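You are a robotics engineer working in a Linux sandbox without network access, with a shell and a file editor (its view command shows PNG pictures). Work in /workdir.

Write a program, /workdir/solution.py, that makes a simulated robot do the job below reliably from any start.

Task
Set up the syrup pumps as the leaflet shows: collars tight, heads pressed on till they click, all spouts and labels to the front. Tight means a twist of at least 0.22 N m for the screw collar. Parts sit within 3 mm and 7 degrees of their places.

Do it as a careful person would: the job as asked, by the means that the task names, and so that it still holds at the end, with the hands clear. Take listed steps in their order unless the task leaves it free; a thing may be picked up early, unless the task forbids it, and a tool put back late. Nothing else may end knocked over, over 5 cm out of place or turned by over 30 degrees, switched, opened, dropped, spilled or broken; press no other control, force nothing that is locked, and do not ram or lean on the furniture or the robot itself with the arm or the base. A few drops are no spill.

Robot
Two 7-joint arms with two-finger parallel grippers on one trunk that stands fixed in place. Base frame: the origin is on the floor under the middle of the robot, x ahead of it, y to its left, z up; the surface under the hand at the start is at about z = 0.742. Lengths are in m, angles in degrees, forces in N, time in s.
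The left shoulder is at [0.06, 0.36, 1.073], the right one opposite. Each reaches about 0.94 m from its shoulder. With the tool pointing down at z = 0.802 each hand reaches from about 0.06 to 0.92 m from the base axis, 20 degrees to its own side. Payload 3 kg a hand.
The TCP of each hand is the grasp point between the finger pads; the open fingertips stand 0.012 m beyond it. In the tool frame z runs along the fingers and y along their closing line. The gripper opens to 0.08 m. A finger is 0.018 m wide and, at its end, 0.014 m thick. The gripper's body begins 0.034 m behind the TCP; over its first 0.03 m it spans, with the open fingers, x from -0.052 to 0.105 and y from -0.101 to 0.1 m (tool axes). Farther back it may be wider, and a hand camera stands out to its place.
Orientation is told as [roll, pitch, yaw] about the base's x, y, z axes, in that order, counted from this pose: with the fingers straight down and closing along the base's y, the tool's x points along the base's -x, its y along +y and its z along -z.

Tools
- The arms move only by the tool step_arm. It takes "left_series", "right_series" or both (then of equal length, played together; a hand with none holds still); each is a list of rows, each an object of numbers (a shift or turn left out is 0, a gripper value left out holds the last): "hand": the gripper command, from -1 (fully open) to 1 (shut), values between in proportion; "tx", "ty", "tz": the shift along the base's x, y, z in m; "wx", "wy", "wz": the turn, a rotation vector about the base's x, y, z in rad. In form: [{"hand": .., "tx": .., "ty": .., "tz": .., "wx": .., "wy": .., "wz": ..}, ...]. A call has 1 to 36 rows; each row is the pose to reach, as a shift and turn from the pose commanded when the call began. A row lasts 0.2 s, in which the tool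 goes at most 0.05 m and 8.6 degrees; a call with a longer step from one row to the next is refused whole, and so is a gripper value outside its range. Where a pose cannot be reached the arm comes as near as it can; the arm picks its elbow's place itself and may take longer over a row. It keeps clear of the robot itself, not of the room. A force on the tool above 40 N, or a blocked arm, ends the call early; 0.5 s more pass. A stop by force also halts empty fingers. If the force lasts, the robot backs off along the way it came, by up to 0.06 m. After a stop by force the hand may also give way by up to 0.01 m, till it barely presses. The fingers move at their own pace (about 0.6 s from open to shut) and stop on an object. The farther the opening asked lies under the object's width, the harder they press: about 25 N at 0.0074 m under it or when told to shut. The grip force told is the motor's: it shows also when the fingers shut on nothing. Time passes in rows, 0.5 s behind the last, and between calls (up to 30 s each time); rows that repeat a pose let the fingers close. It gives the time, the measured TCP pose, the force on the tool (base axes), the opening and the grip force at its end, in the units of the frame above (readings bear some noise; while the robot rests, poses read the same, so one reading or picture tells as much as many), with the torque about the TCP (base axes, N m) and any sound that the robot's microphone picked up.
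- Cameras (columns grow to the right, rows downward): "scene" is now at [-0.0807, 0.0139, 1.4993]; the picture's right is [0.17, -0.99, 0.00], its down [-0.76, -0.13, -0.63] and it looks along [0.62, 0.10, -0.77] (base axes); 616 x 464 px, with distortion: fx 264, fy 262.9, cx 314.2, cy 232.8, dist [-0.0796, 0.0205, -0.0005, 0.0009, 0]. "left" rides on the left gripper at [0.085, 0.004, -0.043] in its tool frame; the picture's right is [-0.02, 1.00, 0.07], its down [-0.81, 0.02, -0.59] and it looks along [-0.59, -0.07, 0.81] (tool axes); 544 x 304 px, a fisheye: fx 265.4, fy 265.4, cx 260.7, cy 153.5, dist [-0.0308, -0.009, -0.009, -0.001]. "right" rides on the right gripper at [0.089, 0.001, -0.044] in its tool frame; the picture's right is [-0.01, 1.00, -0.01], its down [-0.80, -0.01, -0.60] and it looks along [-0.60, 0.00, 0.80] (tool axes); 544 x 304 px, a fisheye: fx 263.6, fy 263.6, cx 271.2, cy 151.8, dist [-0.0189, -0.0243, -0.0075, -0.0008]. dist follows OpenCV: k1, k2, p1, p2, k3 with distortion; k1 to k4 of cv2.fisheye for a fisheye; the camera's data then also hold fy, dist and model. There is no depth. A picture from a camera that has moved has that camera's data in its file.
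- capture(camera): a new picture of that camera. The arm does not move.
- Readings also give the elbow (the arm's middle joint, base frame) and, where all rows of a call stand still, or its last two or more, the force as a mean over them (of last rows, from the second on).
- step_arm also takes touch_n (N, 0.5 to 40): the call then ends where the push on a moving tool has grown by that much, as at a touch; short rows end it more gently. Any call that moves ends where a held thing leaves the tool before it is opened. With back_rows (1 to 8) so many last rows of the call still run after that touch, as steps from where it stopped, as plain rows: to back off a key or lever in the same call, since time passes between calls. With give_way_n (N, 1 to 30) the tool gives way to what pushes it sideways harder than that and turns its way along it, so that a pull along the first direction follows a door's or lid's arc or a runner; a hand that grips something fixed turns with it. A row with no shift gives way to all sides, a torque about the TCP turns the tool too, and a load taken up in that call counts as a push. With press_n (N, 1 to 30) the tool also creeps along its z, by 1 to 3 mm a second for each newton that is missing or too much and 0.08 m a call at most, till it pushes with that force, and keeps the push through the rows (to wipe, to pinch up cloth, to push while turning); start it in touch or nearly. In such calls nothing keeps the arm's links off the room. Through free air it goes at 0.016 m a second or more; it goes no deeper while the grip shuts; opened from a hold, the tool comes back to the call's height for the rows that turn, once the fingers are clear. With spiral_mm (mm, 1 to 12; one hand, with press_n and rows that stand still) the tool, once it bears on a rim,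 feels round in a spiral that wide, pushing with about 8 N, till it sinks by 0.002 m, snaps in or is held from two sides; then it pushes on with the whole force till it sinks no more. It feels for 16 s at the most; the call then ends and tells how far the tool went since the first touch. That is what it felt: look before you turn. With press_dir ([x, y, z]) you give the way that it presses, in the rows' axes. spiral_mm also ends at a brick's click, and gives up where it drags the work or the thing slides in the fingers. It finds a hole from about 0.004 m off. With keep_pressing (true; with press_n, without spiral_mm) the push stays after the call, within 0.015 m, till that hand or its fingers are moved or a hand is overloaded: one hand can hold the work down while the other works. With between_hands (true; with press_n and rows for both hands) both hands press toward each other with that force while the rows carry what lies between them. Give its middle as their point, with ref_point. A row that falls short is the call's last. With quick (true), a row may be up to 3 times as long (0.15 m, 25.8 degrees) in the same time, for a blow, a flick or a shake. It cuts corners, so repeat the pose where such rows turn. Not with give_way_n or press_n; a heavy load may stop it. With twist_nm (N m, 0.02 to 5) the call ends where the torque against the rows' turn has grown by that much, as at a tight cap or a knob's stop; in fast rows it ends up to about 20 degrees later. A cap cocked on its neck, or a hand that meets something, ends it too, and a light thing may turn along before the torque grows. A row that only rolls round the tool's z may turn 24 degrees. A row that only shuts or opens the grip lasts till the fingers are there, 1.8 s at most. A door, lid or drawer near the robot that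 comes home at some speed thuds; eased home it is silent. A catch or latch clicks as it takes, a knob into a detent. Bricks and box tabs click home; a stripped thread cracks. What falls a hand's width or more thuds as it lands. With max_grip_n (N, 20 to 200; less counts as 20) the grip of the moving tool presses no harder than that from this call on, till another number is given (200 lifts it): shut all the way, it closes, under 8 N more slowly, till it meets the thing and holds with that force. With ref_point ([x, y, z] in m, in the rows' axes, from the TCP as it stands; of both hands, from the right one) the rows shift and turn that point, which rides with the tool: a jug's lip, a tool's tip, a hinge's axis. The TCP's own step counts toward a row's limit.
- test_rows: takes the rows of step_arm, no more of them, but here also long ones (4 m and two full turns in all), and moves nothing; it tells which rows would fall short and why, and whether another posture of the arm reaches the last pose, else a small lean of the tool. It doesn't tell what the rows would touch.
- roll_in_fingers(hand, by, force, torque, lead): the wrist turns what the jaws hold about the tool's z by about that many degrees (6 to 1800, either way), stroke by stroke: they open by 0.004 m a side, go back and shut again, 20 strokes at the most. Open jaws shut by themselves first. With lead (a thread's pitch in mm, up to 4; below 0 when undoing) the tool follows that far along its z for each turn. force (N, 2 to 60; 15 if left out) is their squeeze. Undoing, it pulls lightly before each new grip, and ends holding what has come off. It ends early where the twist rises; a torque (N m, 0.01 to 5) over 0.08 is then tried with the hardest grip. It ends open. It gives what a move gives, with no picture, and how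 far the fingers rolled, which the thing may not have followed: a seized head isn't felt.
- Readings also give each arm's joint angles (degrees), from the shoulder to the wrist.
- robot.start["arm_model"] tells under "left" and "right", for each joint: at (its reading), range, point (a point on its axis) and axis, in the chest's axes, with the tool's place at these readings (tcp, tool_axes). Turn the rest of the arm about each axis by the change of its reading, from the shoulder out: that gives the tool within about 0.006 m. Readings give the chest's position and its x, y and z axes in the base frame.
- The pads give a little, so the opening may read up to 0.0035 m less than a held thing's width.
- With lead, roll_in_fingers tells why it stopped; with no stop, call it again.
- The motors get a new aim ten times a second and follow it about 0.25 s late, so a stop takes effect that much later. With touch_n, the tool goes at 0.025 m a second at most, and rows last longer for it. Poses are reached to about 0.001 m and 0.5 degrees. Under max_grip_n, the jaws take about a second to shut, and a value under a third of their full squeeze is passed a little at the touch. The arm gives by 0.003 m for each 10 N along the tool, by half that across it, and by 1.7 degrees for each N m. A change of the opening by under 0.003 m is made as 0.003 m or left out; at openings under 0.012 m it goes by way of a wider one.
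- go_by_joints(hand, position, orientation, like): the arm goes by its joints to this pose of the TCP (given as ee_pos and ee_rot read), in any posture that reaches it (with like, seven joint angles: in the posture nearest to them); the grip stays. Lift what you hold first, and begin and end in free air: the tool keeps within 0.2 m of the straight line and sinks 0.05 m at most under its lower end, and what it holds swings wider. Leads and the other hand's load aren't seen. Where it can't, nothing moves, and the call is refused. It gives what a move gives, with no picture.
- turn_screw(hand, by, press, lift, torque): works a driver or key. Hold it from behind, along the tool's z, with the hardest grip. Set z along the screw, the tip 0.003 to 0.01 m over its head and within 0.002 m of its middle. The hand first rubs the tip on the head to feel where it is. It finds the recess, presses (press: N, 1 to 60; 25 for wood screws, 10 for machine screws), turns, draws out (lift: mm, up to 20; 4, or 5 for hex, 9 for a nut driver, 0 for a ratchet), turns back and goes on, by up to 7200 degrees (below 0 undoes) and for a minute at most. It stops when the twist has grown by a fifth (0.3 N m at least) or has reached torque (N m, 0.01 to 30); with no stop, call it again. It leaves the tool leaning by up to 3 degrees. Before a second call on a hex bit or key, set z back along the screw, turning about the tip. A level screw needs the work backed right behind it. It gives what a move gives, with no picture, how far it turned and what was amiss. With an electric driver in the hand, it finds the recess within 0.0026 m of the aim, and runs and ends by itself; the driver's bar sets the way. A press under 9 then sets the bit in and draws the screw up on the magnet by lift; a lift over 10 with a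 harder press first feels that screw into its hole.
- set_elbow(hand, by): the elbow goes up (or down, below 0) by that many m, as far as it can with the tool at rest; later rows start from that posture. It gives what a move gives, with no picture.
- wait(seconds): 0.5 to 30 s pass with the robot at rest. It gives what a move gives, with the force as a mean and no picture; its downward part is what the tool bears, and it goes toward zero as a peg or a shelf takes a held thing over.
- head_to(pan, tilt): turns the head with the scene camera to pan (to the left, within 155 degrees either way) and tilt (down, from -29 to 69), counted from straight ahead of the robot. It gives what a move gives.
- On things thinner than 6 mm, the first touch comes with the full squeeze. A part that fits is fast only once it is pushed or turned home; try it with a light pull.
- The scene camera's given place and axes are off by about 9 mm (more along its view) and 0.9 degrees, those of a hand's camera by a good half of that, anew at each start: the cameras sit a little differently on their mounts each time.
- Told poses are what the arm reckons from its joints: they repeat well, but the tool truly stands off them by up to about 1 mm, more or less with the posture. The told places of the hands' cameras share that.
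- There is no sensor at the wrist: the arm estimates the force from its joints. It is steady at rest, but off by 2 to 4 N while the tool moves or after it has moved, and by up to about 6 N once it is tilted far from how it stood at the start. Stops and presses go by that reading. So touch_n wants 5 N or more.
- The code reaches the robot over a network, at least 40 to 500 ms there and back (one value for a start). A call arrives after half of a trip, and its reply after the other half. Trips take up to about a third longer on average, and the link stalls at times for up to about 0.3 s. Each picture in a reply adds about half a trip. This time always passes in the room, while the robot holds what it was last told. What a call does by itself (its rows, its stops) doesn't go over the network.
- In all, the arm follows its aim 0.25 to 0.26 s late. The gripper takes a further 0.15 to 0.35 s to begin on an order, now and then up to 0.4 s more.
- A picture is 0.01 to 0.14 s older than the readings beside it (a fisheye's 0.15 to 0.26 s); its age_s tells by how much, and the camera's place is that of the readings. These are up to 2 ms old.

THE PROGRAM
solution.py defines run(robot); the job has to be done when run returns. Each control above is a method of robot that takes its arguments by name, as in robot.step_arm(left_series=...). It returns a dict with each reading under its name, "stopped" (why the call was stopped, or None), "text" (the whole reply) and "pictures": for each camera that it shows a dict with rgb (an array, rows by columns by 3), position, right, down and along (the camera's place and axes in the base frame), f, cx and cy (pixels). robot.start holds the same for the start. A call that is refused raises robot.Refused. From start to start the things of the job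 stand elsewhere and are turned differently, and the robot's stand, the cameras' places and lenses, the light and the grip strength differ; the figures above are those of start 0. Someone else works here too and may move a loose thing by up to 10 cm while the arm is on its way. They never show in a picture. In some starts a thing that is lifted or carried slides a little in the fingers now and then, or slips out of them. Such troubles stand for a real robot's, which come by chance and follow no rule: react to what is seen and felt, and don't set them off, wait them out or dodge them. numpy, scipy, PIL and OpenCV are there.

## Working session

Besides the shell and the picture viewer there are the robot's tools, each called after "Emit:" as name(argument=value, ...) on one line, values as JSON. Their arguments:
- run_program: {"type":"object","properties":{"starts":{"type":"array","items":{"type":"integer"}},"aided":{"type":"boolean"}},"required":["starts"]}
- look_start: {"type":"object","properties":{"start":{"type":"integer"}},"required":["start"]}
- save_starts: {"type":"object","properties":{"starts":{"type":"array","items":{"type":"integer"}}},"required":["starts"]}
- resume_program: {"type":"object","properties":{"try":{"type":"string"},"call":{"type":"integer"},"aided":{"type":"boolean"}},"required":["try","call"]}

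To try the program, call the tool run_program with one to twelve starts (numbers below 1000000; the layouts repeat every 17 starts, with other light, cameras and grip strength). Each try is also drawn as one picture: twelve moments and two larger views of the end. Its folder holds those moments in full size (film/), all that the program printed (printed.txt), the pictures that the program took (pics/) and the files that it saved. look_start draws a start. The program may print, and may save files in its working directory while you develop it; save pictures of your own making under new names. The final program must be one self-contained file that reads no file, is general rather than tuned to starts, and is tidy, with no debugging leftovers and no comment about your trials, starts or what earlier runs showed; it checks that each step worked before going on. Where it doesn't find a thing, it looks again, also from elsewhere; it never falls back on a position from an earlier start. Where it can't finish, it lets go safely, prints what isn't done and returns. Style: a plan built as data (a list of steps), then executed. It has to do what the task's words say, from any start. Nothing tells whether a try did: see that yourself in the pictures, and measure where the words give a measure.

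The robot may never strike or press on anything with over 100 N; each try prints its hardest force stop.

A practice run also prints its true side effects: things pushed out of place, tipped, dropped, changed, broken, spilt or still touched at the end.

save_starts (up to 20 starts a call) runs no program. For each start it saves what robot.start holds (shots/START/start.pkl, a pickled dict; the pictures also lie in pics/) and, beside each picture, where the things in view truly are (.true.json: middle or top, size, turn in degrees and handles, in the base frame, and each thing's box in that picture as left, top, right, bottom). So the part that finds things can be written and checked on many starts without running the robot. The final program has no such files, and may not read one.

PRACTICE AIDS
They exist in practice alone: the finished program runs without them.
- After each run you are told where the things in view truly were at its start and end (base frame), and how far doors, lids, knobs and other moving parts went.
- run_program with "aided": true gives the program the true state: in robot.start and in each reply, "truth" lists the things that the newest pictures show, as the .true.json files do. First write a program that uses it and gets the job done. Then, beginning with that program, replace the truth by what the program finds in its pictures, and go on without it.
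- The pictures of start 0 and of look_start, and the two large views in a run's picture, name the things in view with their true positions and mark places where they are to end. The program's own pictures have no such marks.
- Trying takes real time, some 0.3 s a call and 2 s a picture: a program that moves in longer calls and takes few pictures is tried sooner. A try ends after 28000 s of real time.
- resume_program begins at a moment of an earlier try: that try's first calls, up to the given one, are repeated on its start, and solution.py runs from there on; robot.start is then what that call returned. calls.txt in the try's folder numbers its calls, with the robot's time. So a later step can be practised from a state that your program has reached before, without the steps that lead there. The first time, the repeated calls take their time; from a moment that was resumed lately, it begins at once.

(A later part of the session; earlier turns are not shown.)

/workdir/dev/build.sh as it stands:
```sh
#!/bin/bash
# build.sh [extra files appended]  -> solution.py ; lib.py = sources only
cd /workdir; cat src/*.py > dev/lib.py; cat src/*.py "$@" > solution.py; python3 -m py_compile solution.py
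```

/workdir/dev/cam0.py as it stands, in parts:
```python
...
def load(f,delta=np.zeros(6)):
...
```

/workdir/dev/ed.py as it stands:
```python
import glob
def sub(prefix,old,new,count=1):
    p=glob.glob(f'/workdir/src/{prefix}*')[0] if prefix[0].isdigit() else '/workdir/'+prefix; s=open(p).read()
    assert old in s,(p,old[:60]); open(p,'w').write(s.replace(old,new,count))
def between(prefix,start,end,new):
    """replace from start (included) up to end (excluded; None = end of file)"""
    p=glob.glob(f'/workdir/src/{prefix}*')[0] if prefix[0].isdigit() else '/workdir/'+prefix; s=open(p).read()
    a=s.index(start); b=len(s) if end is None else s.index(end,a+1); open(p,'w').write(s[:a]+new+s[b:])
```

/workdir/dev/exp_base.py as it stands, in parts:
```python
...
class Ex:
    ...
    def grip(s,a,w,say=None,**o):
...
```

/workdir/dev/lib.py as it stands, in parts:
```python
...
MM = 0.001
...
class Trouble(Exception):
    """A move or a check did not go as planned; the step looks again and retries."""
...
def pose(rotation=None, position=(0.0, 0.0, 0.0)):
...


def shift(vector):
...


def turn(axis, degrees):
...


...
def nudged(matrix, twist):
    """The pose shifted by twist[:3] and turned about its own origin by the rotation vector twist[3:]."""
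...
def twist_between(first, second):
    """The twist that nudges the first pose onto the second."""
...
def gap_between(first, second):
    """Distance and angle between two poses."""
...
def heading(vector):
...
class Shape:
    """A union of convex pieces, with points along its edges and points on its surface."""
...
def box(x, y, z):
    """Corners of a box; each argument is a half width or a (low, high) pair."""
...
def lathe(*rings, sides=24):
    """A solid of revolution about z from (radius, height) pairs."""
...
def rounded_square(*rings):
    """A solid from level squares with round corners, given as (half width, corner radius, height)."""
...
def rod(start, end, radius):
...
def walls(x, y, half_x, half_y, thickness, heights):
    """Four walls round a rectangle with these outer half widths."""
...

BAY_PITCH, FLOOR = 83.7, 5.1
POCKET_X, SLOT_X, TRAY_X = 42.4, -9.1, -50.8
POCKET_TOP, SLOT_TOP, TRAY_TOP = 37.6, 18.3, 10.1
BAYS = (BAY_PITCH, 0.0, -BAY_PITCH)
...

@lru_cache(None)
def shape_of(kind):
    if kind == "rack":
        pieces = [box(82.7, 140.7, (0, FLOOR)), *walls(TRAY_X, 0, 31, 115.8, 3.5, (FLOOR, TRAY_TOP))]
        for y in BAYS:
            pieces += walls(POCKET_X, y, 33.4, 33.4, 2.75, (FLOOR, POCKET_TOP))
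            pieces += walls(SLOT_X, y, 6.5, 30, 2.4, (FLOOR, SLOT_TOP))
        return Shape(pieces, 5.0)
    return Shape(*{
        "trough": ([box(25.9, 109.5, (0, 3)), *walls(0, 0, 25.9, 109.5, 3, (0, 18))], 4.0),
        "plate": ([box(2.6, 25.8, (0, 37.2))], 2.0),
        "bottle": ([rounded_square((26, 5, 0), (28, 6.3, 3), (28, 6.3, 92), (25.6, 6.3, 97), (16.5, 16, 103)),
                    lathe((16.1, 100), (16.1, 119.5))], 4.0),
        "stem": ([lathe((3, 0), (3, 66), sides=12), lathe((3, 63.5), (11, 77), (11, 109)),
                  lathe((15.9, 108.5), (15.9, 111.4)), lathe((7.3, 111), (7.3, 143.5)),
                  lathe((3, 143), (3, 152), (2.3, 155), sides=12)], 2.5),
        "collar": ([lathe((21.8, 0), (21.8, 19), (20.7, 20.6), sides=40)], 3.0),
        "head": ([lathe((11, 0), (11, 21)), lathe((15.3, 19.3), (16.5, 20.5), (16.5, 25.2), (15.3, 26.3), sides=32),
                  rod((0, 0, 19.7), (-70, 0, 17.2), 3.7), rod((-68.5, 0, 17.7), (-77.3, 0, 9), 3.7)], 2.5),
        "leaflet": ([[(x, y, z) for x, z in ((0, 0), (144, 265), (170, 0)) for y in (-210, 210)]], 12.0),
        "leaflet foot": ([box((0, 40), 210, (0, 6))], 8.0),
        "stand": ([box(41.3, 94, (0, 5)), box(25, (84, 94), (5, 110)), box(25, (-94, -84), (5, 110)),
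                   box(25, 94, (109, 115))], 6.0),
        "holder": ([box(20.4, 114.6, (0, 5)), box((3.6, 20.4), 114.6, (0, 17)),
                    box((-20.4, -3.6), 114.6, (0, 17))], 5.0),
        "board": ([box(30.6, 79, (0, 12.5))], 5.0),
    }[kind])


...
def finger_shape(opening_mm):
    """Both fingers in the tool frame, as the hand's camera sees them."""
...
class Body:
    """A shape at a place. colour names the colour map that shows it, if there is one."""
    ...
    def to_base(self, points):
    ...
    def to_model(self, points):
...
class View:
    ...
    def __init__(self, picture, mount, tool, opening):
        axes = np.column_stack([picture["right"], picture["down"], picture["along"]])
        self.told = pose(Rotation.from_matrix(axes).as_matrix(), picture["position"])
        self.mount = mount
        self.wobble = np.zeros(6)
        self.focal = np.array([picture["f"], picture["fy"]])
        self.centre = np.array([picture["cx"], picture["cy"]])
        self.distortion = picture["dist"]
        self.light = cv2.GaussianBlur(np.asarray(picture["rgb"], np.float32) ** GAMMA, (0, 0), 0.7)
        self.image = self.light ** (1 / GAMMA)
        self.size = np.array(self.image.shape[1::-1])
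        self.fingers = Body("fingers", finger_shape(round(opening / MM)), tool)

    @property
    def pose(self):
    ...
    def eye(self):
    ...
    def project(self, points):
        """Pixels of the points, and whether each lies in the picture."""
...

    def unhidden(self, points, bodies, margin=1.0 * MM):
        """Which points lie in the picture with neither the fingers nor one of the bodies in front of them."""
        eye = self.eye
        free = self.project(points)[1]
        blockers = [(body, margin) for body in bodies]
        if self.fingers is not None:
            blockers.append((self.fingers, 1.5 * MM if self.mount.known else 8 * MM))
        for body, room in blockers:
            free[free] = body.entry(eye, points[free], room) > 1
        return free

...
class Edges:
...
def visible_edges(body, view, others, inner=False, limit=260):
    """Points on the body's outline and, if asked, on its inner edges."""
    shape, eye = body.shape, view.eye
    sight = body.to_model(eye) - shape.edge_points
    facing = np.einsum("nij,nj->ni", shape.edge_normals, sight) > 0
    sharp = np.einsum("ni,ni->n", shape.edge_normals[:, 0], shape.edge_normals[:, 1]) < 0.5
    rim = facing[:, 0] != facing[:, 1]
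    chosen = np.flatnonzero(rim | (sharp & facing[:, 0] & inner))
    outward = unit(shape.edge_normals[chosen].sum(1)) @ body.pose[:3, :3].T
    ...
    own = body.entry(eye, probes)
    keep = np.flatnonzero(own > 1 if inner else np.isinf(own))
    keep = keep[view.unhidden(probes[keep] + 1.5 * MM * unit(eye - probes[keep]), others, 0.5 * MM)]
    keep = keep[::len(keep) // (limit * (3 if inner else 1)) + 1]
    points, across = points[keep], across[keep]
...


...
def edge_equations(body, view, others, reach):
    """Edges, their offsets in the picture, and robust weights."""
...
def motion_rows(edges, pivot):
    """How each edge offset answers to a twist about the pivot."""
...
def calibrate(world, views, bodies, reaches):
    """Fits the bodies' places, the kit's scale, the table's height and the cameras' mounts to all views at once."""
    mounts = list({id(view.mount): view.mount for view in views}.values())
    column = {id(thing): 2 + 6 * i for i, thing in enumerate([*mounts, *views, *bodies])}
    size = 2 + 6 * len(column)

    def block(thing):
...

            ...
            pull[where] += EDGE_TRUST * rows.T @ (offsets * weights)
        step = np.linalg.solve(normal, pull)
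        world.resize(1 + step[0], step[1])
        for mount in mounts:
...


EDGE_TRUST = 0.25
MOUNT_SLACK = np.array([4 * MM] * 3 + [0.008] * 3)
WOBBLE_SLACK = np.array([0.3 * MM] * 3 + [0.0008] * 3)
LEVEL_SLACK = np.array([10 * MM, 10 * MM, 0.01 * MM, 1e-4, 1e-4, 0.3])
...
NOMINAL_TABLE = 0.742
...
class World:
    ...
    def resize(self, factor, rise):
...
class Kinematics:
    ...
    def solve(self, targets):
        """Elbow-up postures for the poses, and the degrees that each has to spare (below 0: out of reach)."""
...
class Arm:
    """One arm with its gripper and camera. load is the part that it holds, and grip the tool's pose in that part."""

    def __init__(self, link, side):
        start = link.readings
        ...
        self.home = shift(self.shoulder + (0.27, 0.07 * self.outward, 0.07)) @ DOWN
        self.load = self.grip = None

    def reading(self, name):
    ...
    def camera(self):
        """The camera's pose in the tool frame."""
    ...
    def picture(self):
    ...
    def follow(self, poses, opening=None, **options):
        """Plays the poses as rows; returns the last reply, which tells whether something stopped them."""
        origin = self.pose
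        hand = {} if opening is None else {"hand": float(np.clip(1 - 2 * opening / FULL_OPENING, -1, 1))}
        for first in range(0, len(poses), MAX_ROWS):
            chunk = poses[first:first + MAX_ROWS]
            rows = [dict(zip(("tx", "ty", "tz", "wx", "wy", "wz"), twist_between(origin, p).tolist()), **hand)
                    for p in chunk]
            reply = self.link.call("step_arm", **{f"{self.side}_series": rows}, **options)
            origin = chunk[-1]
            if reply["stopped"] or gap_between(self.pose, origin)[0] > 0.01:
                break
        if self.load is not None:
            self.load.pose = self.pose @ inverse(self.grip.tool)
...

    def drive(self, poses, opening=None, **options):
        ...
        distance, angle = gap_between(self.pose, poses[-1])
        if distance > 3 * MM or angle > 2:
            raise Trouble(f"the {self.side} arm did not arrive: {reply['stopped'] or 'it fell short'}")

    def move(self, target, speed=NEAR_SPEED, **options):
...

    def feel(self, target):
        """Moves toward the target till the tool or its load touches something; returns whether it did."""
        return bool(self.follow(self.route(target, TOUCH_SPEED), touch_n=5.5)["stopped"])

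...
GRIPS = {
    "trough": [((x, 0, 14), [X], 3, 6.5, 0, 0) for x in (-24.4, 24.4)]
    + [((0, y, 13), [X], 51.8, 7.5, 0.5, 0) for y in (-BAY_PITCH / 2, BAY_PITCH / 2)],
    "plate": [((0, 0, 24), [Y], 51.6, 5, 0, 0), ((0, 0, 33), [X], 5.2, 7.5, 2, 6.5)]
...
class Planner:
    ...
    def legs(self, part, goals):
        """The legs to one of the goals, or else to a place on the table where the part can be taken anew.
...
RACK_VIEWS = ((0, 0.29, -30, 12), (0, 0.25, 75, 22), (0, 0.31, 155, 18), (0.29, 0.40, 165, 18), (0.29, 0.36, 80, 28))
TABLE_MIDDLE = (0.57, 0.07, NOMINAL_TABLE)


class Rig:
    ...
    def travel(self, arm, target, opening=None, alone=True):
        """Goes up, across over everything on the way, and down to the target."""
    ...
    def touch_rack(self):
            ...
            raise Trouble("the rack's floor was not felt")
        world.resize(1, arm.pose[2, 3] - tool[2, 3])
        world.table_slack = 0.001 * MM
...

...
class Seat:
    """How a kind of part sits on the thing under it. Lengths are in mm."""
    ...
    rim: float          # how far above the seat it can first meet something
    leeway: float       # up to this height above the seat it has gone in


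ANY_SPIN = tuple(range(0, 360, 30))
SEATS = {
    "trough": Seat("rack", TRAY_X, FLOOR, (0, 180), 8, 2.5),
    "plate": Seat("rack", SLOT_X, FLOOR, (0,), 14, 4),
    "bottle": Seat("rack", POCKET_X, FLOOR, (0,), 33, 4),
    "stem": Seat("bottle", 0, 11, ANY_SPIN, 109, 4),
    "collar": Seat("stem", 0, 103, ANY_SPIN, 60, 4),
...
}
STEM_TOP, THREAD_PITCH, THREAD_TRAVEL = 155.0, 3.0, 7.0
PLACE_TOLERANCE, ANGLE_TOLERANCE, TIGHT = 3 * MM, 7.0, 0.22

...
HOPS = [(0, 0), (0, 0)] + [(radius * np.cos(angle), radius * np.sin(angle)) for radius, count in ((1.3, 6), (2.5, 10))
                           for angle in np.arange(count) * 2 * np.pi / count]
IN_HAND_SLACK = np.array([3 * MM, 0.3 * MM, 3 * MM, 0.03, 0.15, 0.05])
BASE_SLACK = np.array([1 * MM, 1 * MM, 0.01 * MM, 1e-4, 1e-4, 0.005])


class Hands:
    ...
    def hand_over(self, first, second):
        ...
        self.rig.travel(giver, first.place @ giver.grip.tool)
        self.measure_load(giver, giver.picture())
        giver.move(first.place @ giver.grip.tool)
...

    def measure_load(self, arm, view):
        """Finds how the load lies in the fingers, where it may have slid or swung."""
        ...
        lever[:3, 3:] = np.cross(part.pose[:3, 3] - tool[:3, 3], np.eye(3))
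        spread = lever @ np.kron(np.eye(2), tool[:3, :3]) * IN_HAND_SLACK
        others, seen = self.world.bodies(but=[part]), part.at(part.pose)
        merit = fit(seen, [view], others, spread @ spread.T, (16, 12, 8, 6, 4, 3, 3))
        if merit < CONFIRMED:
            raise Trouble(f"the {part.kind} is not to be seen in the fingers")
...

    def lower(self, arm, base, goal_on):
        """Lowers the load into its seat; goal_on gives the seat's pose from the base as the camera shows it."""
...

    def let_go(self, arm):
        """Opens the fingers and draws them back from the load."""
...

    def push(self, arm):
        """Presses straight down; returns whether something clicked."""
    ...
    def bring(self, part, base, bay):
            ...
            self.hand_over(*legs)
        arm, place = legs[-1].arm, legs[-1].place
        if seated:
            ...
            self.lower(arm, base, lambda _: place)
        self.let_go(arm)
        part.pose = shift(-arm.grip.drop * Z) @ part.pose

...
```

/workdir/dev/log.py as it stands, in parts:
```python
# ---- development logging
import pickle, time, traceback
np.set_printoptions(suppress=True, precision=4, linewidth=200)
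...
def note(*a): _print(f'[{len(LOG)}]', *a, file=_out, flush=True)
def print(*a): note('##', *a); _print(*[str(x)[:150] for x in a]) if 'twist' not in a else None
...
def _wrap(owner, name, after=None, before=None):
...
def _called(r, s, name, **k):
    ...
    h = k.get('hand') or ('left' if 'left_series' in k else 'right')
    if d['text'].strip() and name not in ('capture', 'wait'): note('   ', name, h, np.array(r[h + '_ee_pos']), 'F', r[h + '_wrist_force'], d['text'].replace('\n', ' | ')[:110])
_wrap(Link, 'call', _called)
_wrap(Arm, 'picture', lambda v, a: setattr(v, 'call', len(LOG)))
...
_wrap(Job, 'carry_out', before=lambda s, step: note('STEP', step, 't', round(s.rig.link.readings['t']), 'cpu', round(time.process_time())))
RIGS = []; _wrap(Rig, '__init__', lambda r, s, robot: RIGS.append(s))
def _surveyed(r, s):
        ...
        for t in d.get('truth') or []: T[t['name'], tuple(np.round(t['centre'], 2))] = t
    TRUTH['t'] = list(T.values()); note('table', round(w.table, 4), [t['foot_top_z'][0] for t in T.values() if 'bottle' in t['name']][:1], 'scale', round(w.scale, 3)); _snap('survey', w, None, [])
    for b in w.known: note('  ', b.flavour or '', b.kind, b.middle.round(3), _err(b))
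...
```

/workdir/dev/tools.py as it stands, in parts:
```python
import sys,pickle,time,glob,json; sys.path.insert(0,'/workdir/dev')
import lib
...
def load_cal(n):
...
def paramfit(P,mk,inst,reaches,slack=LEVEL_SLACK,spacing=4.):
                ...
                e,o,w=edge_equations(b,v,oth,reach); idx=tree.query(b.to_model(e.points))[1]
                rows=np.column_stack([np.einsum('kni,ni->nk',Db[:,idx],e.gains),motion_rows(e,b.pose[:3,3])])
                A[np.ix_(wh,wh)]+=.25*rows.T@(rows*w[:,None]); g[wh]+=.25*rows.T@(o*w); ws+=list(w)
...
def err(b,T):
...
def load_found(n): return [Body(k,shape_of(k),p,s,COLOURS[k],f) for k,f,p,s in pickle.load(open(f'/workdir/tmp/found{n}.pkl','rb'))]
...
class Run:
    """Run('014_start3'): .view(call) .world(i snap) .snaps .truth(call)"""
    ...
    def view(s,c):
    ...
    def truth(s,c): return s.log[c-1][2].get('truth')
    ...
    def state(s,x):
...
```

```bash
cd /workdir && cd dev && python3 - <<'E'
from ed import *
sub('10','''@lru_cache(None)
def gripper_shape''','''@lru_cache(None)
def pad_shape():
    """The dark pads of the open fingers."""
    return Shape([box(9, (40 * side, 49.3 * side), (-5.5, 9.6)) for side in (-1, 1)], 1.5)


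@lru_cache(None)
def gripper_shape''')
sub('20','''        self.fingers = Body("fingers", finger_shape(round(opening / MM)), tool)
''','''        self.fingers = Body("fingers", finger_shape(round(opening / MM)), tool)
        self.pads = Body("pads", pad_shape(), tool, colour="dark") if opening > 0.0795 else None
''')
sub('20','''    def unhidden(self, points, bodies, margin=1.0 * MM):
        """Which points lie in the picture with neither the fingers nor one of the bodies in front of them."""''','''    def unhidden(self, points, bodies, margin=1.0 * MM, fingers=True):
        """Which points lie in the picture with neither the fingers nor one of the bodies in front of them."""''')
sub('20','if self.fingers is not None:','if fingers:')
sub('30','''others, 0.5 * MM)]
''','''others, 0.5 * MM,
                              fingers=body is not view.pads)]
''')
sub('30','''        step = np.linalg.solve(normal, pull)
        world.resize''','''        for view in (view for view in views if view.pads):
            edges, offsets, weights = edge_equations(view.pads, view, [], reach + 2)
            rows, where = -motion_rows(edges, view.eye), block(view.mount)
            offsets, rows = offsets + rows @ view.wobble, rows @ np.kron(np.eye(2), view.told[:3, :3])
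            normal[np.ix_(where, where)] += PAD_TRUST * rows.T @ (rows * weights[:, None])
            pull[where] += PAD_TRUST * rows.T @ (offsets * weights)
        step = np.linalg.solve(normal, pull)
        world.resize''')
sub('30','EDGE_TRUST = 0.25','EDGE_TRUST, PAD_TRUST = 0.25, 0.08')
sub('30','''mounts to all views at once."""''','''mounts to all views at once.

    Each hand's own finger pads help, since they are where the tool is."""''')
E
cd ..; dev/build.sh; cat > dev/ba.py <<'E'
import sys; sys.path.insert(0,'/workdir/dev')
from tools import *
from multiprocessing import Pool
def rack(g):
    p=[box(g.bx,g.by,(g.z0,g.fl)),*walls(g.tx,0,g.thx,g.thy,g.tt,(g.fl,g.ttop))]
    for y in(g.p,0,-g.p): p+=walls(g.px,y,g.ph,g.ph,g.pt,(g.fl,g.ptop))+walls(g.sx,y,g.shx,g.shy,g.st,(g.fl,g.stop))
    return p
MK=dict(rack=(rack,5.),
 pads=(lambda g:[box((g.x0,g.x1),(g.y0*s,g.y1*s),(g.z0,g.z1)) for s in(-1,1)],1.5),
 trough=(lambda g:[box(g.x,g.y,(g.z0,g.f)),*walls(0,0,g.x,g.y,g.t,(g.z0,g.z))],4.),
 plate=(lambda g:[box(g.x,g.y,(0,g.z))],2.),
 bottle=(lambda g:[rounded_square((g.h0,g.r-1.3,0),(g.h,g.r,3),(g.h,g.r,g.z1),(g.h2,g.r,97),(16.5,16,g.z3)),lathe((g.n,100),(g.n,g.z))],4.),
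 stem=(lambda g:[lathe((g.t,0),(g.t,66),sides=12),lathe((3,g.z0),(g.b,g.z1),(g.b,109)),lathe((g.f,g.z2),(g.f,g.z3)),lathe((g.r,110),(g.r,g.z4)),lathe((g.p,142),(g.p,152),(g.p-.7,g.z),sides=12)],2.5),
 collar=(lambda g:[lathe((g.r,0),(g.r,g.z-1.6),(g.r-1.1,g.z),sides=40)],3.),
 head=(lambda g:[lathe((g.s,0),(g.s,21)),lathe((g.k-1.2,g.z0),(g.k,g.z0+1.2),(g.k,g.z-1.1),(g.k-1.2,g.z),sides=32),rod((0,0,g.a),(g.x1,0,g.b),g.r),rod((g.x1+1.5,0,g.b+.5),(g.x2,0,g.c),g.r)],2.5))
P=dict(rack=dict(bx=82.7,by=140.7,z0=4.5,fl=6,tx=-50.8,thx=31,thy=115.8,tt=3.5,ttop=11,p=83.7,px=42.4,ph=33.4,pt=2.75,ptop=37.6,sx=-9.1,shx=6.5,shy=30,st=2.4,stop=18.3),
 pads=dict(x0=-9,x1=9,y0=40,y1=49.3,z0=-5.5,z1=9.6),trough=dict(x=25.9,y=109.5,z0=0,f=3,t=3,z=18),plate=dict(x=2.6,y=25.8,z=37.2),
 bottle=dict(h0=26,h=28,r=6.3,z1=92,h2=25.6,z3=103,n=16.1,z=119.5),stem=dict(t=3,z0=63.5,b=11,z1=77,f=15.9,z2=108.5,z3=111.4,r=7.3,z4=143.5,p=3,z=155),
 collar=dict(r=21.8,z=20.6),head=dict(s=11,k=16.5,z0=19.3,z=26.3,a=19.7,x1=-70,b=17.2,r=3.7,x2=-77.3,c=9))
import os
if os.path.exists('/workdir/tmp/P.json'): [P[k].update(v) for k,v in json.load(open('/workdir/tmp/P.json')).items()]
KEYS=[(k,q) for k in P for q in P[k]]; NP=len(KEYS); IDX={k:np.array([i for i,x in enumerate(KEYS) if x[0]==k]) for k in P}
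def S(k,p): return Shape(MK[k][0](type('g',(),p)),MK[k][1])
def shapes():
    out={}
    for k in P:
        sh=S(k,P[k]); D=[]
        for q in P[k]:
            s2=S(k,{**P[k],q:P[k][q]+.002}); dd,i=cKDTree(s2.edge_points).query(sh.edge_points); D.append(np.where(dd[:,None]<1e-5,(s2.edge_points[i]-sh.edge_points)/.002,0))
        out[k]=(sh,cKDTree(sh.edge_points),np.array(D))
    return out
def truth_scale_table(T):
    g=lambda n:[t for t in T if t['name'].endswith(n) and t['tilt']==0][:1]
    s=[(t['size'][0],.22) for t in g('trough')]+[(t['size'][2],.155) for t in g('stem')]+[(t['size'][2],.119) for t in g('bottle')]+[(t['size'][1],.0973) for t in g('head')]; s=sum(a*b for a,b in s)/sum(b*b for a,b in s)
    z=[x for n,h in(('bottle',.119),('collar',.0205),('trough',.0187)) for t in g(n) for x in(t['foot_top_z'][0],t['centre'][2]-s*h/2,t['foot_top_z'][1]-s*h)]
    return s,np.mean(z)
def scene_survey(n):
    W,V,T=load_cal(n); W.known=load_found(n); s,z=truth_scale_table(T); use=[W.known[0]]; W.resize(s/W.scale,z-W.table)
    for b in W.known:
        e=err(b,T)
        if e is not None and b.kind in P and np.abs(e[:2]).max()<4 and level(b,T,W): use.append(b)
    return dict(W=W,s=s,z=z,obs=[(b,V,W.known,LEVEL_SLACK) for b in use],name=n)
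def level(b,T,W):
    c=[t for t in T if t['name'].endswith(b.kind)]; t=c and min(c,key=lambda t:np.linalg.norm(b.middle-t['centre']))
    if not c or t['tilt']>1 or np.linalg.norm(b.middle-t['centre'])>.006: return False
    z=np.mean([t['centre'][2],*t['foot_top_z']])-W.scale*dict(trough=.0187,plate=.0378,bottle=.119,stem=.155,collar=.0205,head=.0263)[b.kind]/2
    b.pose=shift((*b.pose[:2,3],W.table if abs(z-W.table)<.0015 else z))@turn(Z,heading(b.pose[:3,0])); return True
def scene_run(name):
    r=Run(name); x=[x for x in r.snaps if x[1]=='survey'][0]; W=r.state(x)[0]; s,z=truth_scale_table([t for c in r.caps[:14] for t in r.truth(c)]); W.resize(s/W.scale,z-W.table); rk=W.known[0]
    obs=[(rk,[r.view(c) for c in r.caps if c<=x[0]],W.known,LEVEL_SLACK)]; last=None; allb=[]
    for x in r.snaps:
        if x[1] not in('confirm','track','measure_load') or x[1]==last=='measure_load': continue
        last=x[1]; w,p,V=r.state(x); w.known[0]=rk; T=[t for v in V for t in r.truth(v.call)]; p.scale=s
        obs.append((rk,V,w.known,LEVEL_SLACK))
        if level(p,T,W): obs.append((p,V,w.known,np.array([.01,.01,.0004,.01,.01,.3]))); allb.append(p)
    W.known+=[]; return dict(W=W,s=s,z=z,obs=obs,name=name)
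def lin(sc,SH,reach):
    W,obs=sc['W'],sc['obs']; V=list({id(v):v for o in obs for v in o[1]}.values()); Ms=list({id(v.mount):v.mount for v in V}.values()); B=list({id(o[0]):(o[0],o[3]) for o in obs}.values())
    col={id(t):NP+2+6*i+np.arange(6) for i,t in enumerate([*Ms,*V,*[b for b,_ in B]])}; N=NP+2+6*len(col); A=np.zeros((N,N)); g=np.zeros(N); res={}
    for i,sl,w in((NP,.0015,sc['s']/W.scale-1),(NP+1,.0003,sc['z']-W.table)): A[i,i]+=1/sl**2; g[i]+=w/sl**2
    for t,sl,w in [(m,MOUNT_SLACK,twist_between(m.error,pose())) for m in Ms]+[(v,WOBBLE_SLACK,-v.wobble) for v in V]+[(b,sl,-getattr(b,'tot',np.zeros(6))*(0,0,1,1,1,0)) for b,sl in B]:
        c=col[id(t)]; A[c,c]+=1/sl**2; g[c]+=w/sl**2
    def add(b,e,o,w,rows,wh,tr):
        sh,tree,D=SH[b.kind]; idx=tree.query(b.to_model(e.points))[1]; rows=np.column_stack([np.einsum('kni,ni->nk',b.scale*D[:,idx]@b.pose[:3,:3].T,e.gains),rows]); wh=np.r_[IDX[b.kind],wh]
        A[np.ix_(wh,wh)]+=tr*rows.T@(rows*w[:,None]); g[wh]+=tr*rows.T@(o*w); res.setdefault(b.kind,[]).extend(w)
    for b,Vs,oth,sl in obs:
        b.shape=SH[b.kind][0]
        for v in Vs:
            if b.kind!='rack' and not v.project(b.to_base(b.shape.corners))[1].any(): continue
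            e,o,w=edge_equations(b,v,oth,reach); cam=-motion_rows(e,v.eye); base=b.pose[:3,3]
            add(b,e,o,w,np.column_stack([np.einsum('ni,ni->n',e.gains,e.points-base),e.gains[:,2],cam@np.kron(np.eye(2),v.told[:3,:3]),cam,motion_rows(e,base)]),np.r_[NP,NP+1,col[id(v.mount)],col[id(v)],col[id(b)]],.25)
    for v in V[:15]:
        if v.pads:
            v.pads.shape=SH['pads'][0]; e,o,w=edge_equations(v.pads,v,[],reach+2); cam=-motion_rows(e,v.eye); add(v.pads,e,o+cam@v.wobble,w,cam@np.kron(np.eye(2),v.told[:3,:3]),col[id(v.mount)],PAD_TRUST)
    K=np.linalg.solve(A[NP:,NP:],np.column_stack([g[NP:],A[NP:,:NP]]))
    def upd(dp):
        st=np.r_[dp,K[:,0]-K[:,1:]@dp]; W.scale*=1+st[NP]; W.table+=st[NP+1]
        for m in Ms: m.error=nudged(m.error,st[col[id(m)]])
        for v in V: v.wobble=v.wobble+st[col[id(v)]]
        for b,_ in B: b.pose=shift(st[NP+1]*Z)@nudged(b.pose,st[col[id(b)]]); b.scale=W.scale; b.tot=getattr(b,'tot',0)+st[col[id(b)]]
        sc['M']=[twist_between(pose(),m.error) for m in Ms]; sc['wob']=np.array([v.wobble for v in V])
    return A[:NP,:NP]-A[:NP,NP:]@K[:,1:],g[:NP]-A[:NP,NP:]@K[:,0],upd,res
if __name__=='__main__':
    SC=[scene_survey(int(a)) if a.isdigit() else scene_run(a) for a in sys.argv[1:]]
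    for it,reach in enumerate((5,4,3,3,3,3,3,2.5,2.5,2,2,2)):
        SH=shapes(); L=[lin(s,SH,reach) for s in SC]; A=sum(l[0] for l in L)+np.eye(NP)*(1e6 if it<2 else 4); dp=np.linalg.solve(A,sum(l[1] for l in L))
        for l in L: l[2](dp)
        for (k,q),d in zip(KEYS,dp): P[k][q]+=float(d)
        P['rack']['z0']=min(P['rack']['z0'],P['rack']['fl']-.5)
    sd=np.sqrt(np.diag(np.linalg.inv(A)))
    for k in P: print(k,'%.2f'%np.mean(sum((l[3].get(k,[]) for l in L),[])),' '.join(f'{q}={v:.1f}'+'?'*int(sd[KEYS.index((k,q))]>.2) for q,v in P[k].items()))
    print('scale',np.round([s['W'].scale/s['s'] for s in SC],3),'table',np.round([(s['W'].table-s['z'])*1e3 for s in SC],1)); print('mount mean',(np.mean([m for s in SC for m in s['M']],0)*1e3).round(1),'sd',(np.std([m for s in SC for m in s['M']],0)*1e3).round(1),'wobble',(np.vstack([s['wob'] for s in SC]).std(0)*1e3).round(2))
    json.dump(P,open('/workdir/tmp/P.json','w'))
E
free -g | head -2; time timeout 570 python3 dev/ba.py 34 35 36 23 24 25 26 27 28 29 30 31 014_start3
```

```text
               total        used        free      shared  buff/cache   available
Mem:               3           0           3           0           0           3
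rack 0.50 bx=82.8 by=140.3 z0=4.3 fl=4.8 tx=-51.0 thx=31.7 thy=114.6 tt=3.7 ttop=7.8 p=83.5 px=42.2 ph=33.1 pt=0.2 ptop=36.8 sx=-8.8 shx=5.7 shy=29.9 st=1.8 stop=17.6
pads 0.63 x0=-7.3? x1=8.4? y0=39.3 y1=49.6 z0=-5.3 z1=10.1
trough 0.64 x=25.1 y=108.9 z0=-0.4 f=-0.5 t=0.1 z=18.7
plate 0.56 x=2.9 y=25.7 z=36.2
bottle 0.59 h0=26.9 h=28.2 r=6.3 z1=91.0? h2=25.8 z3=102.8? n=17.0 z=116.9?
stem 0.53 t=2.7 z0=62.1? b=10.5 z1=79.5? f=15.5 z2=112.1? z3=112.5? r=6.9 z4=142.4? p=4.4 z=152.8?
collar 0.84 r=22.4 z=19.4
head 0.78 s=11.5 k=16.7 z0=18.6? z=26.3 a=19.5? x1=-69.6? b=16.2 r=4.1 x2=-77.0 c=8.5
scale [0.999 1.    0.999 1.    0.998 1.001 1.    1.002 0.999 1.    1.002 1.    1.   ] table [-0.2 -0.   0.  -0.  -0.   0.3 -0.2 -0.2  0.2 -0.1  0.1 -0.   0.7]
mount mean [-0.4 -0.9 -0.6 -1.7  0.9 -0.8] sd [3.7 3.6 6.5 5.6 5.  6. ] wobble [0.15 0.15 0.12 0.37 0.37 0.54]
real	2m55.284s
user	3m23.152s
sys	0m2.958s
```

```bash
cd /workdir && cd dev && python3 - <<'E'
from ed import *
import json
P=json.load(open('/workdir/tmp/P.json'))
P['rack'].update(fl=6,z0=5.3,stop=18.5,ptop=38,pt=2.6,st=2.2,tt=3,ttop=10.5,ph=33,shx=6.4,thx=31,thy=115)
P['trough'].update(f=3,t=3,z=18.7,z0=1,x=25.8); P['plate'].update(z=37.6); P['bottle'].update(z=118.5,n=16.5); P['stem'].update(z=154.5,z2=108.5,z3=111.4,z4=143.5,p=3.5); P['collar'].update(z=20.5,z0=1); P['head'].update(z=26.6,zb=1); P['pads'].update(x0=-8.8,x1=8.8,z0=-4.3,z1=11.2,y0=40)
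json.dump(P,open('/workdir/tmp/P.json','w'))
sub('dev/ba.py',"lathe((g.r,0),(g.r,g.z-1.6)","lathe((g.r,g.z0),(g.r,g.z-1.6)")
sub('dev/ba.py',"lathe((g.s,0),","lathe((g.s,g.zb),")
sub('dev/ba.py',"np.eye(NP)*(1e6 if it<2 else 4)","np.diag([1e9 if it<2 or q in FIX.get(k,'').split() else 4 for k,q in KEYS])")
sub('dev/ba.py',"import os\n","import os\nFIX=dict(rack='fl z0 stop ptop pt st tt ttop',trough='f t',plate='z',bottle='z',stem='z z2',collar='z',pads='x0 x1')\n")
E
cd ..; time timeout 570 python3 dev/ba.py 34 35 36 23 24 25 26 27 28 29 30 31 014_start3
```

```text
rack 0.48 bx=82.8 by=140.3 z0=5.3 fl=6.0 tx=-51.1 thx=31.0 thy=113.8 tt=3.0 ttop=10.5 p=83.8 px=42.2 ph=33.3 pt=2.6 ptop=38.0 sx=-8.9 shx=5.9 shy=30.0 st=2.2 stop=18.5
pads 0.60 x0=-8.8 x1=8.8 y0=39.7 y1=49.5 z0=-6.1 z1=9.5
trough 0.52 x=25.9 y=109.6 z0=2.7 f=3.0 t=3.0 z=19.5
plate 0.56 x=2.8 y=25.7 z=37.6
bottle 0.59 h0=25.8 h=28.1 r=6.0 z1=92.2? h2=26.5 z3=102.8? n=16.8 z=118.5
stem 0.52 t=2.7 z0=62.5? b=10.5 z1=81.2? f=15.2 z2=108.5 z3=114.1? r=6.9 z4=143.3? p=4.5 z=154.5
collar 0.85 r=22.4 z=20.5 z0=1.2
head 0.78 s=11.6 k=16.7 z0=19.7? z=27.4 a=20.7? x1=-69.6? b=17.3 r=4.1 x2=-77.0 c=9.7 zb=1.6?
scale [1.    1.    0.999 1.    0.998 1.001 1.    1.001 0.999 1.    1.001 1.001 1.   ] table [-0.3 -0.1 -0.1 -0.  -0.   0.2 -0.2 -0.3  0.2 -0.1 -0.  -0.1  0.4]
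mount mean [-0.4 -0.7 -1.4 -2.   0.9 -0.8] sd [3.7 3.6 6.5 5.6 5.  6. ] wobble [0.16 0.15 0.12 0.39 0.39 0.55]
real	2m58.842s
user	3m31.742s
sys	0m3.158s
```

```bash
cd /workdir && cd dev && python3 - <<'E'
from ed import *
sub('10','BAY_PITCH, FLOOR = 83.7, 5.1','BAY_PITCH, FLOOR = 83.9, 5.7')
sub('10','42.4, -9.1, -50.8','42.2, -8.9, -51.0'); sub('10','37.6, 18.3, 10.1','37.7, 18.2, 10.2')
between('10','        pieces = [box(82.7','        return Shape(pieces, 5.0)','''        pieces = [box(74, 132, (0, 5)), box(82.8, 140.3, (4.8, FLOOR)),
                  *walls(TRAY_X, 0, 31, 114.4, 3, (FLOOR, TRAY_TOP))]
        for y in BAYS:
            pieces += walls(POCKET_X, y, 33.2, 33.2, 2.7, (FLOOR, POCKET_TOP))
            pieces += walls(SLOT_X, y, 6.1, 30, 2.2, (FLOOR, SLOT_TOP))
''')
between('10','        "trough": ([box','        "leaflet": ([[','''        "trough": ([box(23, 106.7, (0, 3)), *walls(0, 0, 25.9, 109.6, 3, (1.8, 19))], 4.0),
        "plate": ([box(2.7, 25.8, (0, 37.3))], 2.0),
        "bottle": ([rounded_square((26, 5, 0), (28.1, 6.2, 3), (28.1, 6.2, 92), (26, 6.2, 97), (16.5, 16, 103)),
                    lathe((16.5, 100), (16.5, 118.5))], 4.0),
        "stem": ([lathe((2.9, 0), (2.9, 66), sides=12), lathe((3, 63), (10.7, 79), (10.7, 109)),
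                  lathe((15.6, 108.5), (15.6, 112)), lathe((7.1, 111), (7.1, 143.3)),
                  lathe((3.5, 143), (3.5, 152), (2.8, 154.7), sides=12)], 2.5),
        "collar": ([lathe((21, 0), (22.3, 1.2), (22.3, 18.7), (21.2, 20.3), sides=40)], 3.0),
        "head": ([lathe((10.4, 0), (11.4, 1), (11.4, 21)),
                  lathe((15.5, 19.3), (16.7, 20.5), (16.7, 25.6), (15.5, 26.7), sides=32),
                  rod((0, 0, 20.2), (-69.6, 0, 17.1), 4), rod((-68.1, 0, 17.6), (-77, 0, 9.3), 4)], 2.5),
''')
sub('10','box(9, (40 * side, 49.3 * side), (-5.5, 9.6))','box(8.8, (39.7 * side, 49.5 * side), (-5.8, 9.8))')
sub('55','[X], 3, 6.5, 0, 0)','[X], 3, 6.5, 2, 0)'); sub('55','[X], 51.8, 7.5, 0.5, 0)','[X], 51.8, 7.5, 0, 0)')
sub('50','''        self.load = self.grip = None
''','''        self.aim = self.pose
        self.load = self.grip = None
''')
sub('50','''        origin = self.pose
        hand =''','''        hand =''')
sub('50','twist_between(origin, p)','twist_between(self.aim, p)')
sub('50','''            origin = chunk[-1]
            if reply["stopped"] or gap_between(self.pose, origin)[0] > 0.01:
                break
''','''            distance, angle = gap_between(self.pose, chunk[-1])
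            arrived = distance < 2 * MM and angle < 1.5 and not reply["stopped"]
            self.aim = nudged(chunk[-1], 0.35 * twist_between(chunk[-1], self.pose)) if arrived else self.pose
            if reply["stopped"] or distance > 0.01:
                break
''')
sub('50','''"""One arm with its gripper and camera. load is the part that it holds, and grip the tool's pose in that part."""''','''"""One arm with its gripper and camera.

    aim is the pose from which the next rows count; load is the part that it holds, and grip how it holds it."""''')
sub('50','distance > 3 * MM or angle > 2:','distance > 6 * MM or angle > 4:')
sub('50','def feel(self, target):','def feel(self, target, force=5.5):'); sub('50','touch_n=5.5)','touch_n=force)')
sub('60','arm.pose[2, 3] - tool[2, 3])','arm.pose[2, 3] - tool[2, 3] - REBOUND)')
sub('60','TABLE_MIDDLE = (0.57, 0.07, NOMINAL_TABLE)\n','TABLE_MIDDLE = (0.57, 0.07, NOMINAL_TABLE)\nREBOUND = 0.8 * MM      # how far the tool rests above a surface after it has touched it\n')
sub('70','''    leeway: float       # up to this height above the seat it has gone in
''','''    guided: float       # below this height above the seat the seat's walls guide it
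    leeway: float       # up to this height above the seat it has gone in
''')
between('70','    "trough": Seat','}\nSTEM_TOP','''    "trough": Seat("rack", TRAY_X, FLOOR, (0, 180), 8, 2.5, 2.5),
    "plate": Seat("rack", SLOT_X, FLOOR, (0,), 14, 9, 4),
    "bottle": Seat("rack", POCKET_X, FLOOR, (0,), 33, 27, 4),
    "stem": Seat("bottle", 0, 11, ANY_SPIN, 109, 33, 4),
    "collar": Seat("stem", 0, 103, ANY_SPIN, 60, 0, 4),
    "head": Seat("stem", 0, 144, (0,), 17, 0, 8.5),
''')
sub('70','''IN_HAND_SLACK = np.array([3 * MM, 0.3 * MM, 3 * MM, 0.03, 0.15, 0.05])
BASE_SLACK = np.array([1 * MM, 1 * MM, 0.01 * MM, 1e-4, 1e-4, 0.005])
''','''IN_HAND_SLACK = np.array([1 * MM, 0.02 * MM, 1 * MM, 0.002, 0.05, 0.002])
''')
sub('70','''        spread = lever @ np.kron(np.eye(2), tool[:3, :3]) * IN_HAND_SLACK
''','''        spread = lever @ np.kron(np.eye(2), tool[:3, :3]) * IN_HAND_SLACK
        if part.kind == "head":
            spread[:, [3, 5]] *= 15
''')
between('70','    def lower(','    def let_go','''    def lower(self, arm, goal):
        """Lowers the load till it sits at the goal, trying round about while it bears on a rim."""
        part, seat = arm.load, SEATS[arm.load.kind]
        height = seat.rim * MM * part.scale + 12 * MM
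        self.rig.travel(arm, shift(height * Z) @ goal @ arm.grip.tool)
        for hop in HOPS:
            self.measure_load(arm, arm.picture())
            seated = shift(np.array([*hop, 0]) * MM) @ goal @ arm.grip.tool
            arm.move(shift(height * Z) @ seated)
            deepest = shift((arm.grip.drop or -2 * MM) * Z) @ seated
            if arm.feel(deepest) and 1.5 * MM < part.pose[2, 3] - goal[2, 3] < seat.guided * MM:
                arm.feel(deepest, force=12)
            height = part.pose[2, 3] - goal[2, 3]
            if height < seat.leeway * MM + arm.grip.drop / 1.5:
                return
            height += 5 * MM
            arm.move(shift(5 * MM * Z) @ arm.pose)
        raise Trouble(f"the {part.kind} does not go into its seat")

''')
between('70','        arm, place = legs[-1].arm','        self.let_go(arm)\n        part.pose','''        arm = legs[-1].arm
        if not seated:
            arm.grip = replace(arm.grip, drop=0.0)
        self.lower(arm, legs[-1].place)
        part.clicked = seated and part.kind == "head" and self.push(arm)
''')
sub('dev/log.py',"d['text'].replace('\\n', ' | ')[:110]","re.sub(r' \\(.*asked; the commanded.*got', ' touch', d['text']).replace('\\n', ' | ')[:110]")
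sub('dev/log.py',"import pickle,","import re, pickle,")
sub('dev/log.py',"RIGS = [];","_wrap(Hands, 'lower', lambda r, s, a, g: note('   lowered', ((a.load.pose - g)[:3, 3] * 1e3).round(1)))\nRIGS = [];")
E
cd ..; dev/build.sh dev/log.py
```

```text
(no output)
```

Emit:
run_program(starts=[3,5,8], aided=true)

```text
start 3: the program ran to its end; ended at 1289 s after 552 calls; force stops 0; side effects: none; picture: runs/015_start3/film.png
truly, at the start (base frame, m): drip trough middle [0.429, 0.115, 0.757], turned 95.0 degrees; maple plate middle [0.544, -0.378, 0.771], turned 72.0 degrees; maple bottle middle [0.551, 0.457, 0.806], turned 97.0 degrees; pump stem middle [0.71, -0.208, 0.83], turned 163.0 degrees; berry plate middle [0.592, -0.23, 0.771], turned 72.0 degrees; berry bottle middle [0.59, 0.226, 0.806], turned 6.0 degrees; pump stem middle [0.715, -0.266, 0.83], turned -77.0 degrees; honey plate middle [0.568, -0.304, 0.771], turned 72.0 degrees; honey bottle middle [0.474, 0.365, 0.806], turned 168.0 degrees; pump stem middle [0.72, -0.323, 0.83], turned 45.0 degrees; screw collar middle [0.455, -0.092, 0.758], turned -71.0 degrees; pump head middle [0.664, 0.335, 0.773], turned -102.0 degrees; screw collar middle [0.452, -0.219, 0.758], turned -62.0 degrees; pump head middle [0.676, 0.28, 0.773], turned -111.0 degrees; screw collar middle [0.45, -0.402, 0.758], turned 106.0 degrees; pump head middle [0.725, 0.155, 0.76], turned 24.0 degrees
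truly, at the end (base frame, m): drip trough middle [0.556, 0.0, 0.763], turned 91.0 degrees; maple plate middle [0.595, 0.085, 0.772], turned -90.0 degrees; maple bottle middle [0.645, 0.085, 0.812], turned -88.0 degrees; pump stem middle [0.645, 0.085, 0.84], turned 166.0 degrees; berry plate middle [0.597, 0.002, 0.772], turned -89.0 degrees; berry bottle middle [0.648, 0.002, 0.812], turned -89.0 degrees; pump stem middle [0.648, 0.002, 0.841], turned -80.0 degrees; honey plate middle [0.598, -0.082, 0.772], turned 91.0 degrees; honey bottle middle [0.649, -0.081, 0.812], turned -89.0 degrees; pump stem middle [0.649, -0.082, 0.841], turned 44.0 degrees; screw collar middle [0.455, -0.092, 0.758], turned -71.0 degrees; pump head middle [0.664, 0.335, 0.773], turned -102.0 degrees; screw collar middle [0.452, -0.219, 0.758], turned -62.0 degrees; pump head middle [0.676, 0.28, 0.773], turned -111.0 degrees; screw collar middle [0.645, 0.085, 0.869], turned -26.0 degrees; pump head middle [0.725, 0.155, 0.76], turned 24.0 degrees
seat the maple plate (bay 1): the plate is no longer where it was
seat the honey plate (bay 3): the plate does not go into its seat
seat the honey plate (bay 3): the plate is no longer where it was
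tighten the collar (bay 1): the left arm did not arrive: it fell short
tighten the collar (bay 1): the left arm did not arrive: it fell short
tighten the collar (bay 1): the left arm did not arrive: it fell short
tighten the collar (bay 1): the left arm did not arrive: it fell short
tighten the collar (bay 1): the left arm did not arrive: it fell short
tighten the collar (bay 1): the left arm did not arrive: it fell short
tighten the collar (bay 1): the left arm did not arrive: it fell short
Not done: tighten the collar (bay 1); seat the collar (bay 2); tighten the collar (bay 2); seat the collar (bay 3); tighten the collar (bay 3); seat t

start 5: the program ran to its end; ended at 664 s after 269 calls; force stops 0; side effects: none; picture: runs/015_start5/film.png
truly, at the start (base frame, m): drip trough middle [0.446, 0.147, 0.754], turned 97.0 degrees; maple plate middle [0.541, -0.205, 0.767], turned 56.0 degrees; maple bottle middle [0.445, 0.33, 0.8], turned -117.0 degrees; pump stem middle [0.716, -0.121, 0.823], turned 133.0 degrees; berry plate middle [0.459, -0.325, 0.767], turned 56.0 degrees; berry bottle middle [0.732, 0.183, 0.8], turned 90.0 degrees; pump stem middle [0.695, -0.171, 0.823], turned -164.0 degrees; honey plate middle [0.5, -0.265, 0.767], turned 56.0 degrees; honey bottle middle [0.608, 0.557, 0.8], turned -105.0 degrees; pump stem middle [0.675, -0.221, 0.823], turned -169.0 degrees; screw collar middle [0.44, -0.074, 0.755], turned 7.0 degrees; pump head middle [0.559, 0.35, 0.77], turned -89.0 degrees; screw collar middle [0.391, -0.252, 0.755], turned 73.0 degrees; pump head middle [0.586, 0.303, 0.77], turned -84.0 degrees; screw collar middle [0.357, -0.324, 0.755], turned 114.0 degrees; pump head middle [0.62, 0.22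, 0.758], turned 122.0 degrees
truly, at the end (base frame, m): drip trough middle [0.531, 0.059, 0.76], turned 82.0 degrees; maple plate middle [0.58, 0.132, 0.768], turned -97.0 degrees; maple bottle middle [0.623, 0.105, 0.806], turned -98.0 degrees; pump stem middle [0.716, -0.121, 0.823], turned 133.0 degrees; berry plate middle [0.569, 0.055, 0.768], turned -98.0 degrees; berry bottle middle [0.732, 0.183, 0.8], turned 90.0 degrees; pump stem middle [0.695, -0.171, 0.823], turned -164.0 degrees; honey plate middle [0.558, -0.022, 0.768], turned -98.0 degrees; honey bottle middle [0.608, 0.557, 0.8], turned -105.0 degrees; pump stem middle [0.675, -0.221, 0.823], turned -169.0 degrees; screw collar middle [0.44, -0.074, 0.755], turned 7.0 degrees; pump head middle [0.559, 0.35, 0.77], turned -89.0 degrees; screw collar middle [0.391, -0.252, 0.755], turned 73.0 degrees; pump head middle [0.586, 0.303, 0.77], turned -84.0 degrees; screw collar middle [0.357, -0.324, 0.755], turned 114.0 degrees; pump head middle [0.62, 0.22, 0.758], turned 122.0 degrees
seat the maple bottle (bay 1): the right arm did not arrive: stopped in row 12 (right hand): the arm was blocked; the commanded pose is now the measur
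seat the maple bottle (bay 1): the right arm did not arrive: stopped in row 2 (right hand): the arm was blocked (forearm on something outside); the co
seat the maple bottle (bay 1): the right arm did not arrive: stopped in row 3 (right hand): the arm was blocked; the commanded pose is now the measure
seat the maple bottle (bay 1): the right arm did not arrive: stopped in row 2 (right hand): the arm was blocked; the commanded pose is now the measure
seat the maple bottle (bay 1): the right arm did not arrive: stopped in row 3 (right hand): the arm was blocked; the commanded pose is now the measure
seat the maple bottle (bay 1): the right arm did not arrive: stopped in row 2 (right hand): the arm was blocked (forearm on something outside); the co
seat the maple bottle (bay 1): the bottle is not to be seen in the fingers
Not done: seat the maple bottle (bay 1); seat the berry bottle (bay 2); seat the honey bottle (bay 3); seat the stem (bay 1); seat the stem (bay 2); s

start 8: the program ran to its end; ended at 645 s after 306 calls; force stops 0; side effects: none; picture: runs/015_start8/film.png
truly, at the start (base frame, m): drip trough middle [0.465, 0.091, 0.757], turned 80.0 degrees; maple plate middle [0.57, -0.237, 0.771], turned 98.0 degrees; maple bottle middle [0.515, 0.264, 0.805], turned 30.0 degrees; pump stem middle [0.74, -0.258, 0.827], turned -114.0 degrees; berry plate middle [0.581, -0.31, 0.771], turned -81.0 degrees; berry bottle middle [0.551, 0.461, 0.805], turned 97.0 degrees; pump stem middle [0.71, -0.305, 0.827], turned 148.0 degrees; honey plate middle [0.591, -0.384, 0.771], turned 98.0 degrees; honey bottle middle [0.595, 0.346, 0.805], turned -103.0 degrees; pump stem middle [0.681, -0.352, 0.827], turned -141.0 degrees; screw collar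 middle [0.48, -0.125, 0.758], turned -49.0 degrees; pump head middle [0.749, 0.425, 0.761], turned 99.0 degrees; screw collar middle [0.492, -0.247, 0.758], turned -47.0 degrees; pump head middle [0.671, 0.316, 0.761], turned -162.0 degrees; screw collar middle [0.478, -0.349, 0.758], turned -39.0 degrees; pump head middle [0.69, 0.157, 0.761], turned 37.0 degrees
truly, at the end (base frame, m): drip trough middle [0.572, 0.013, 0.763], turned 86.0 degrees; maple plate middle [0.616, 0.09, 0.772], turned -94.0 degrees; maple bottle middle [0.515, 0.264, 0.805], turned 30.0 degrees; pump stem middle [0.74, -0.258, 0.827], turned -114.0 degrees; berry plate middle [0.611, 0.011, 0.772], turned 86.0 degrees; berry bottle middle [0.551, 0.461, 0.805], turned 97.0 degrees; pump stem middle [0.71, -0.305, 0.827], turned 148.0 degrees; honey plate middle [0.592, -0.384, 0.771], turned 98.0 degrees; honey bottle middle [0.595, 0.346, 0.805], turned -103.0 degrees; pump stem middle [0.681, -0.352, 0.827], turned -141.0 degrees; screw collar middle [0.48, -0.125, 0.758], turned -49.0 degrees; pump head middle [0.749, 0.425, 0.761], turned 99.0 degrees; screw collar middle [0.492, -0.247, 0.758], turned -47.0 degrees; pump head middle [0.671, 0.316, 0.761], turned -162.0 degrees; screw collar middle [0.478, -0.349, 0.758], turned -39.0 degrees; pump head middle [0.69, 0.157, 0.761], turned 37.0 degrees
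seat the maple plate (bay 1): the plate does not go into its seat
seat the maple plate (bay 1): the print on the plate is not to be seen
seat the berry plate (bay 2): the left arm did not arrive: it fell short
seat the berry plate (bay 2): the left arm did not arrive: it fell short
seat the berry plate (bay 2): the left arm did not arrive: it fell short
seat the berry plate (bay 2): the left arm did not arrive: it fell short
seat the berry plate (bay 2): the left arm did not arrive: it fell short
seat the berry plate (bay 2): the left arm did not arrive: it fell short
Not done: seat the berry plate (bay 2); seat the honey plate (bay 3); seat the maple bottle (bay 1); seat the berry bottle (bay 2); seat the honey bot
```

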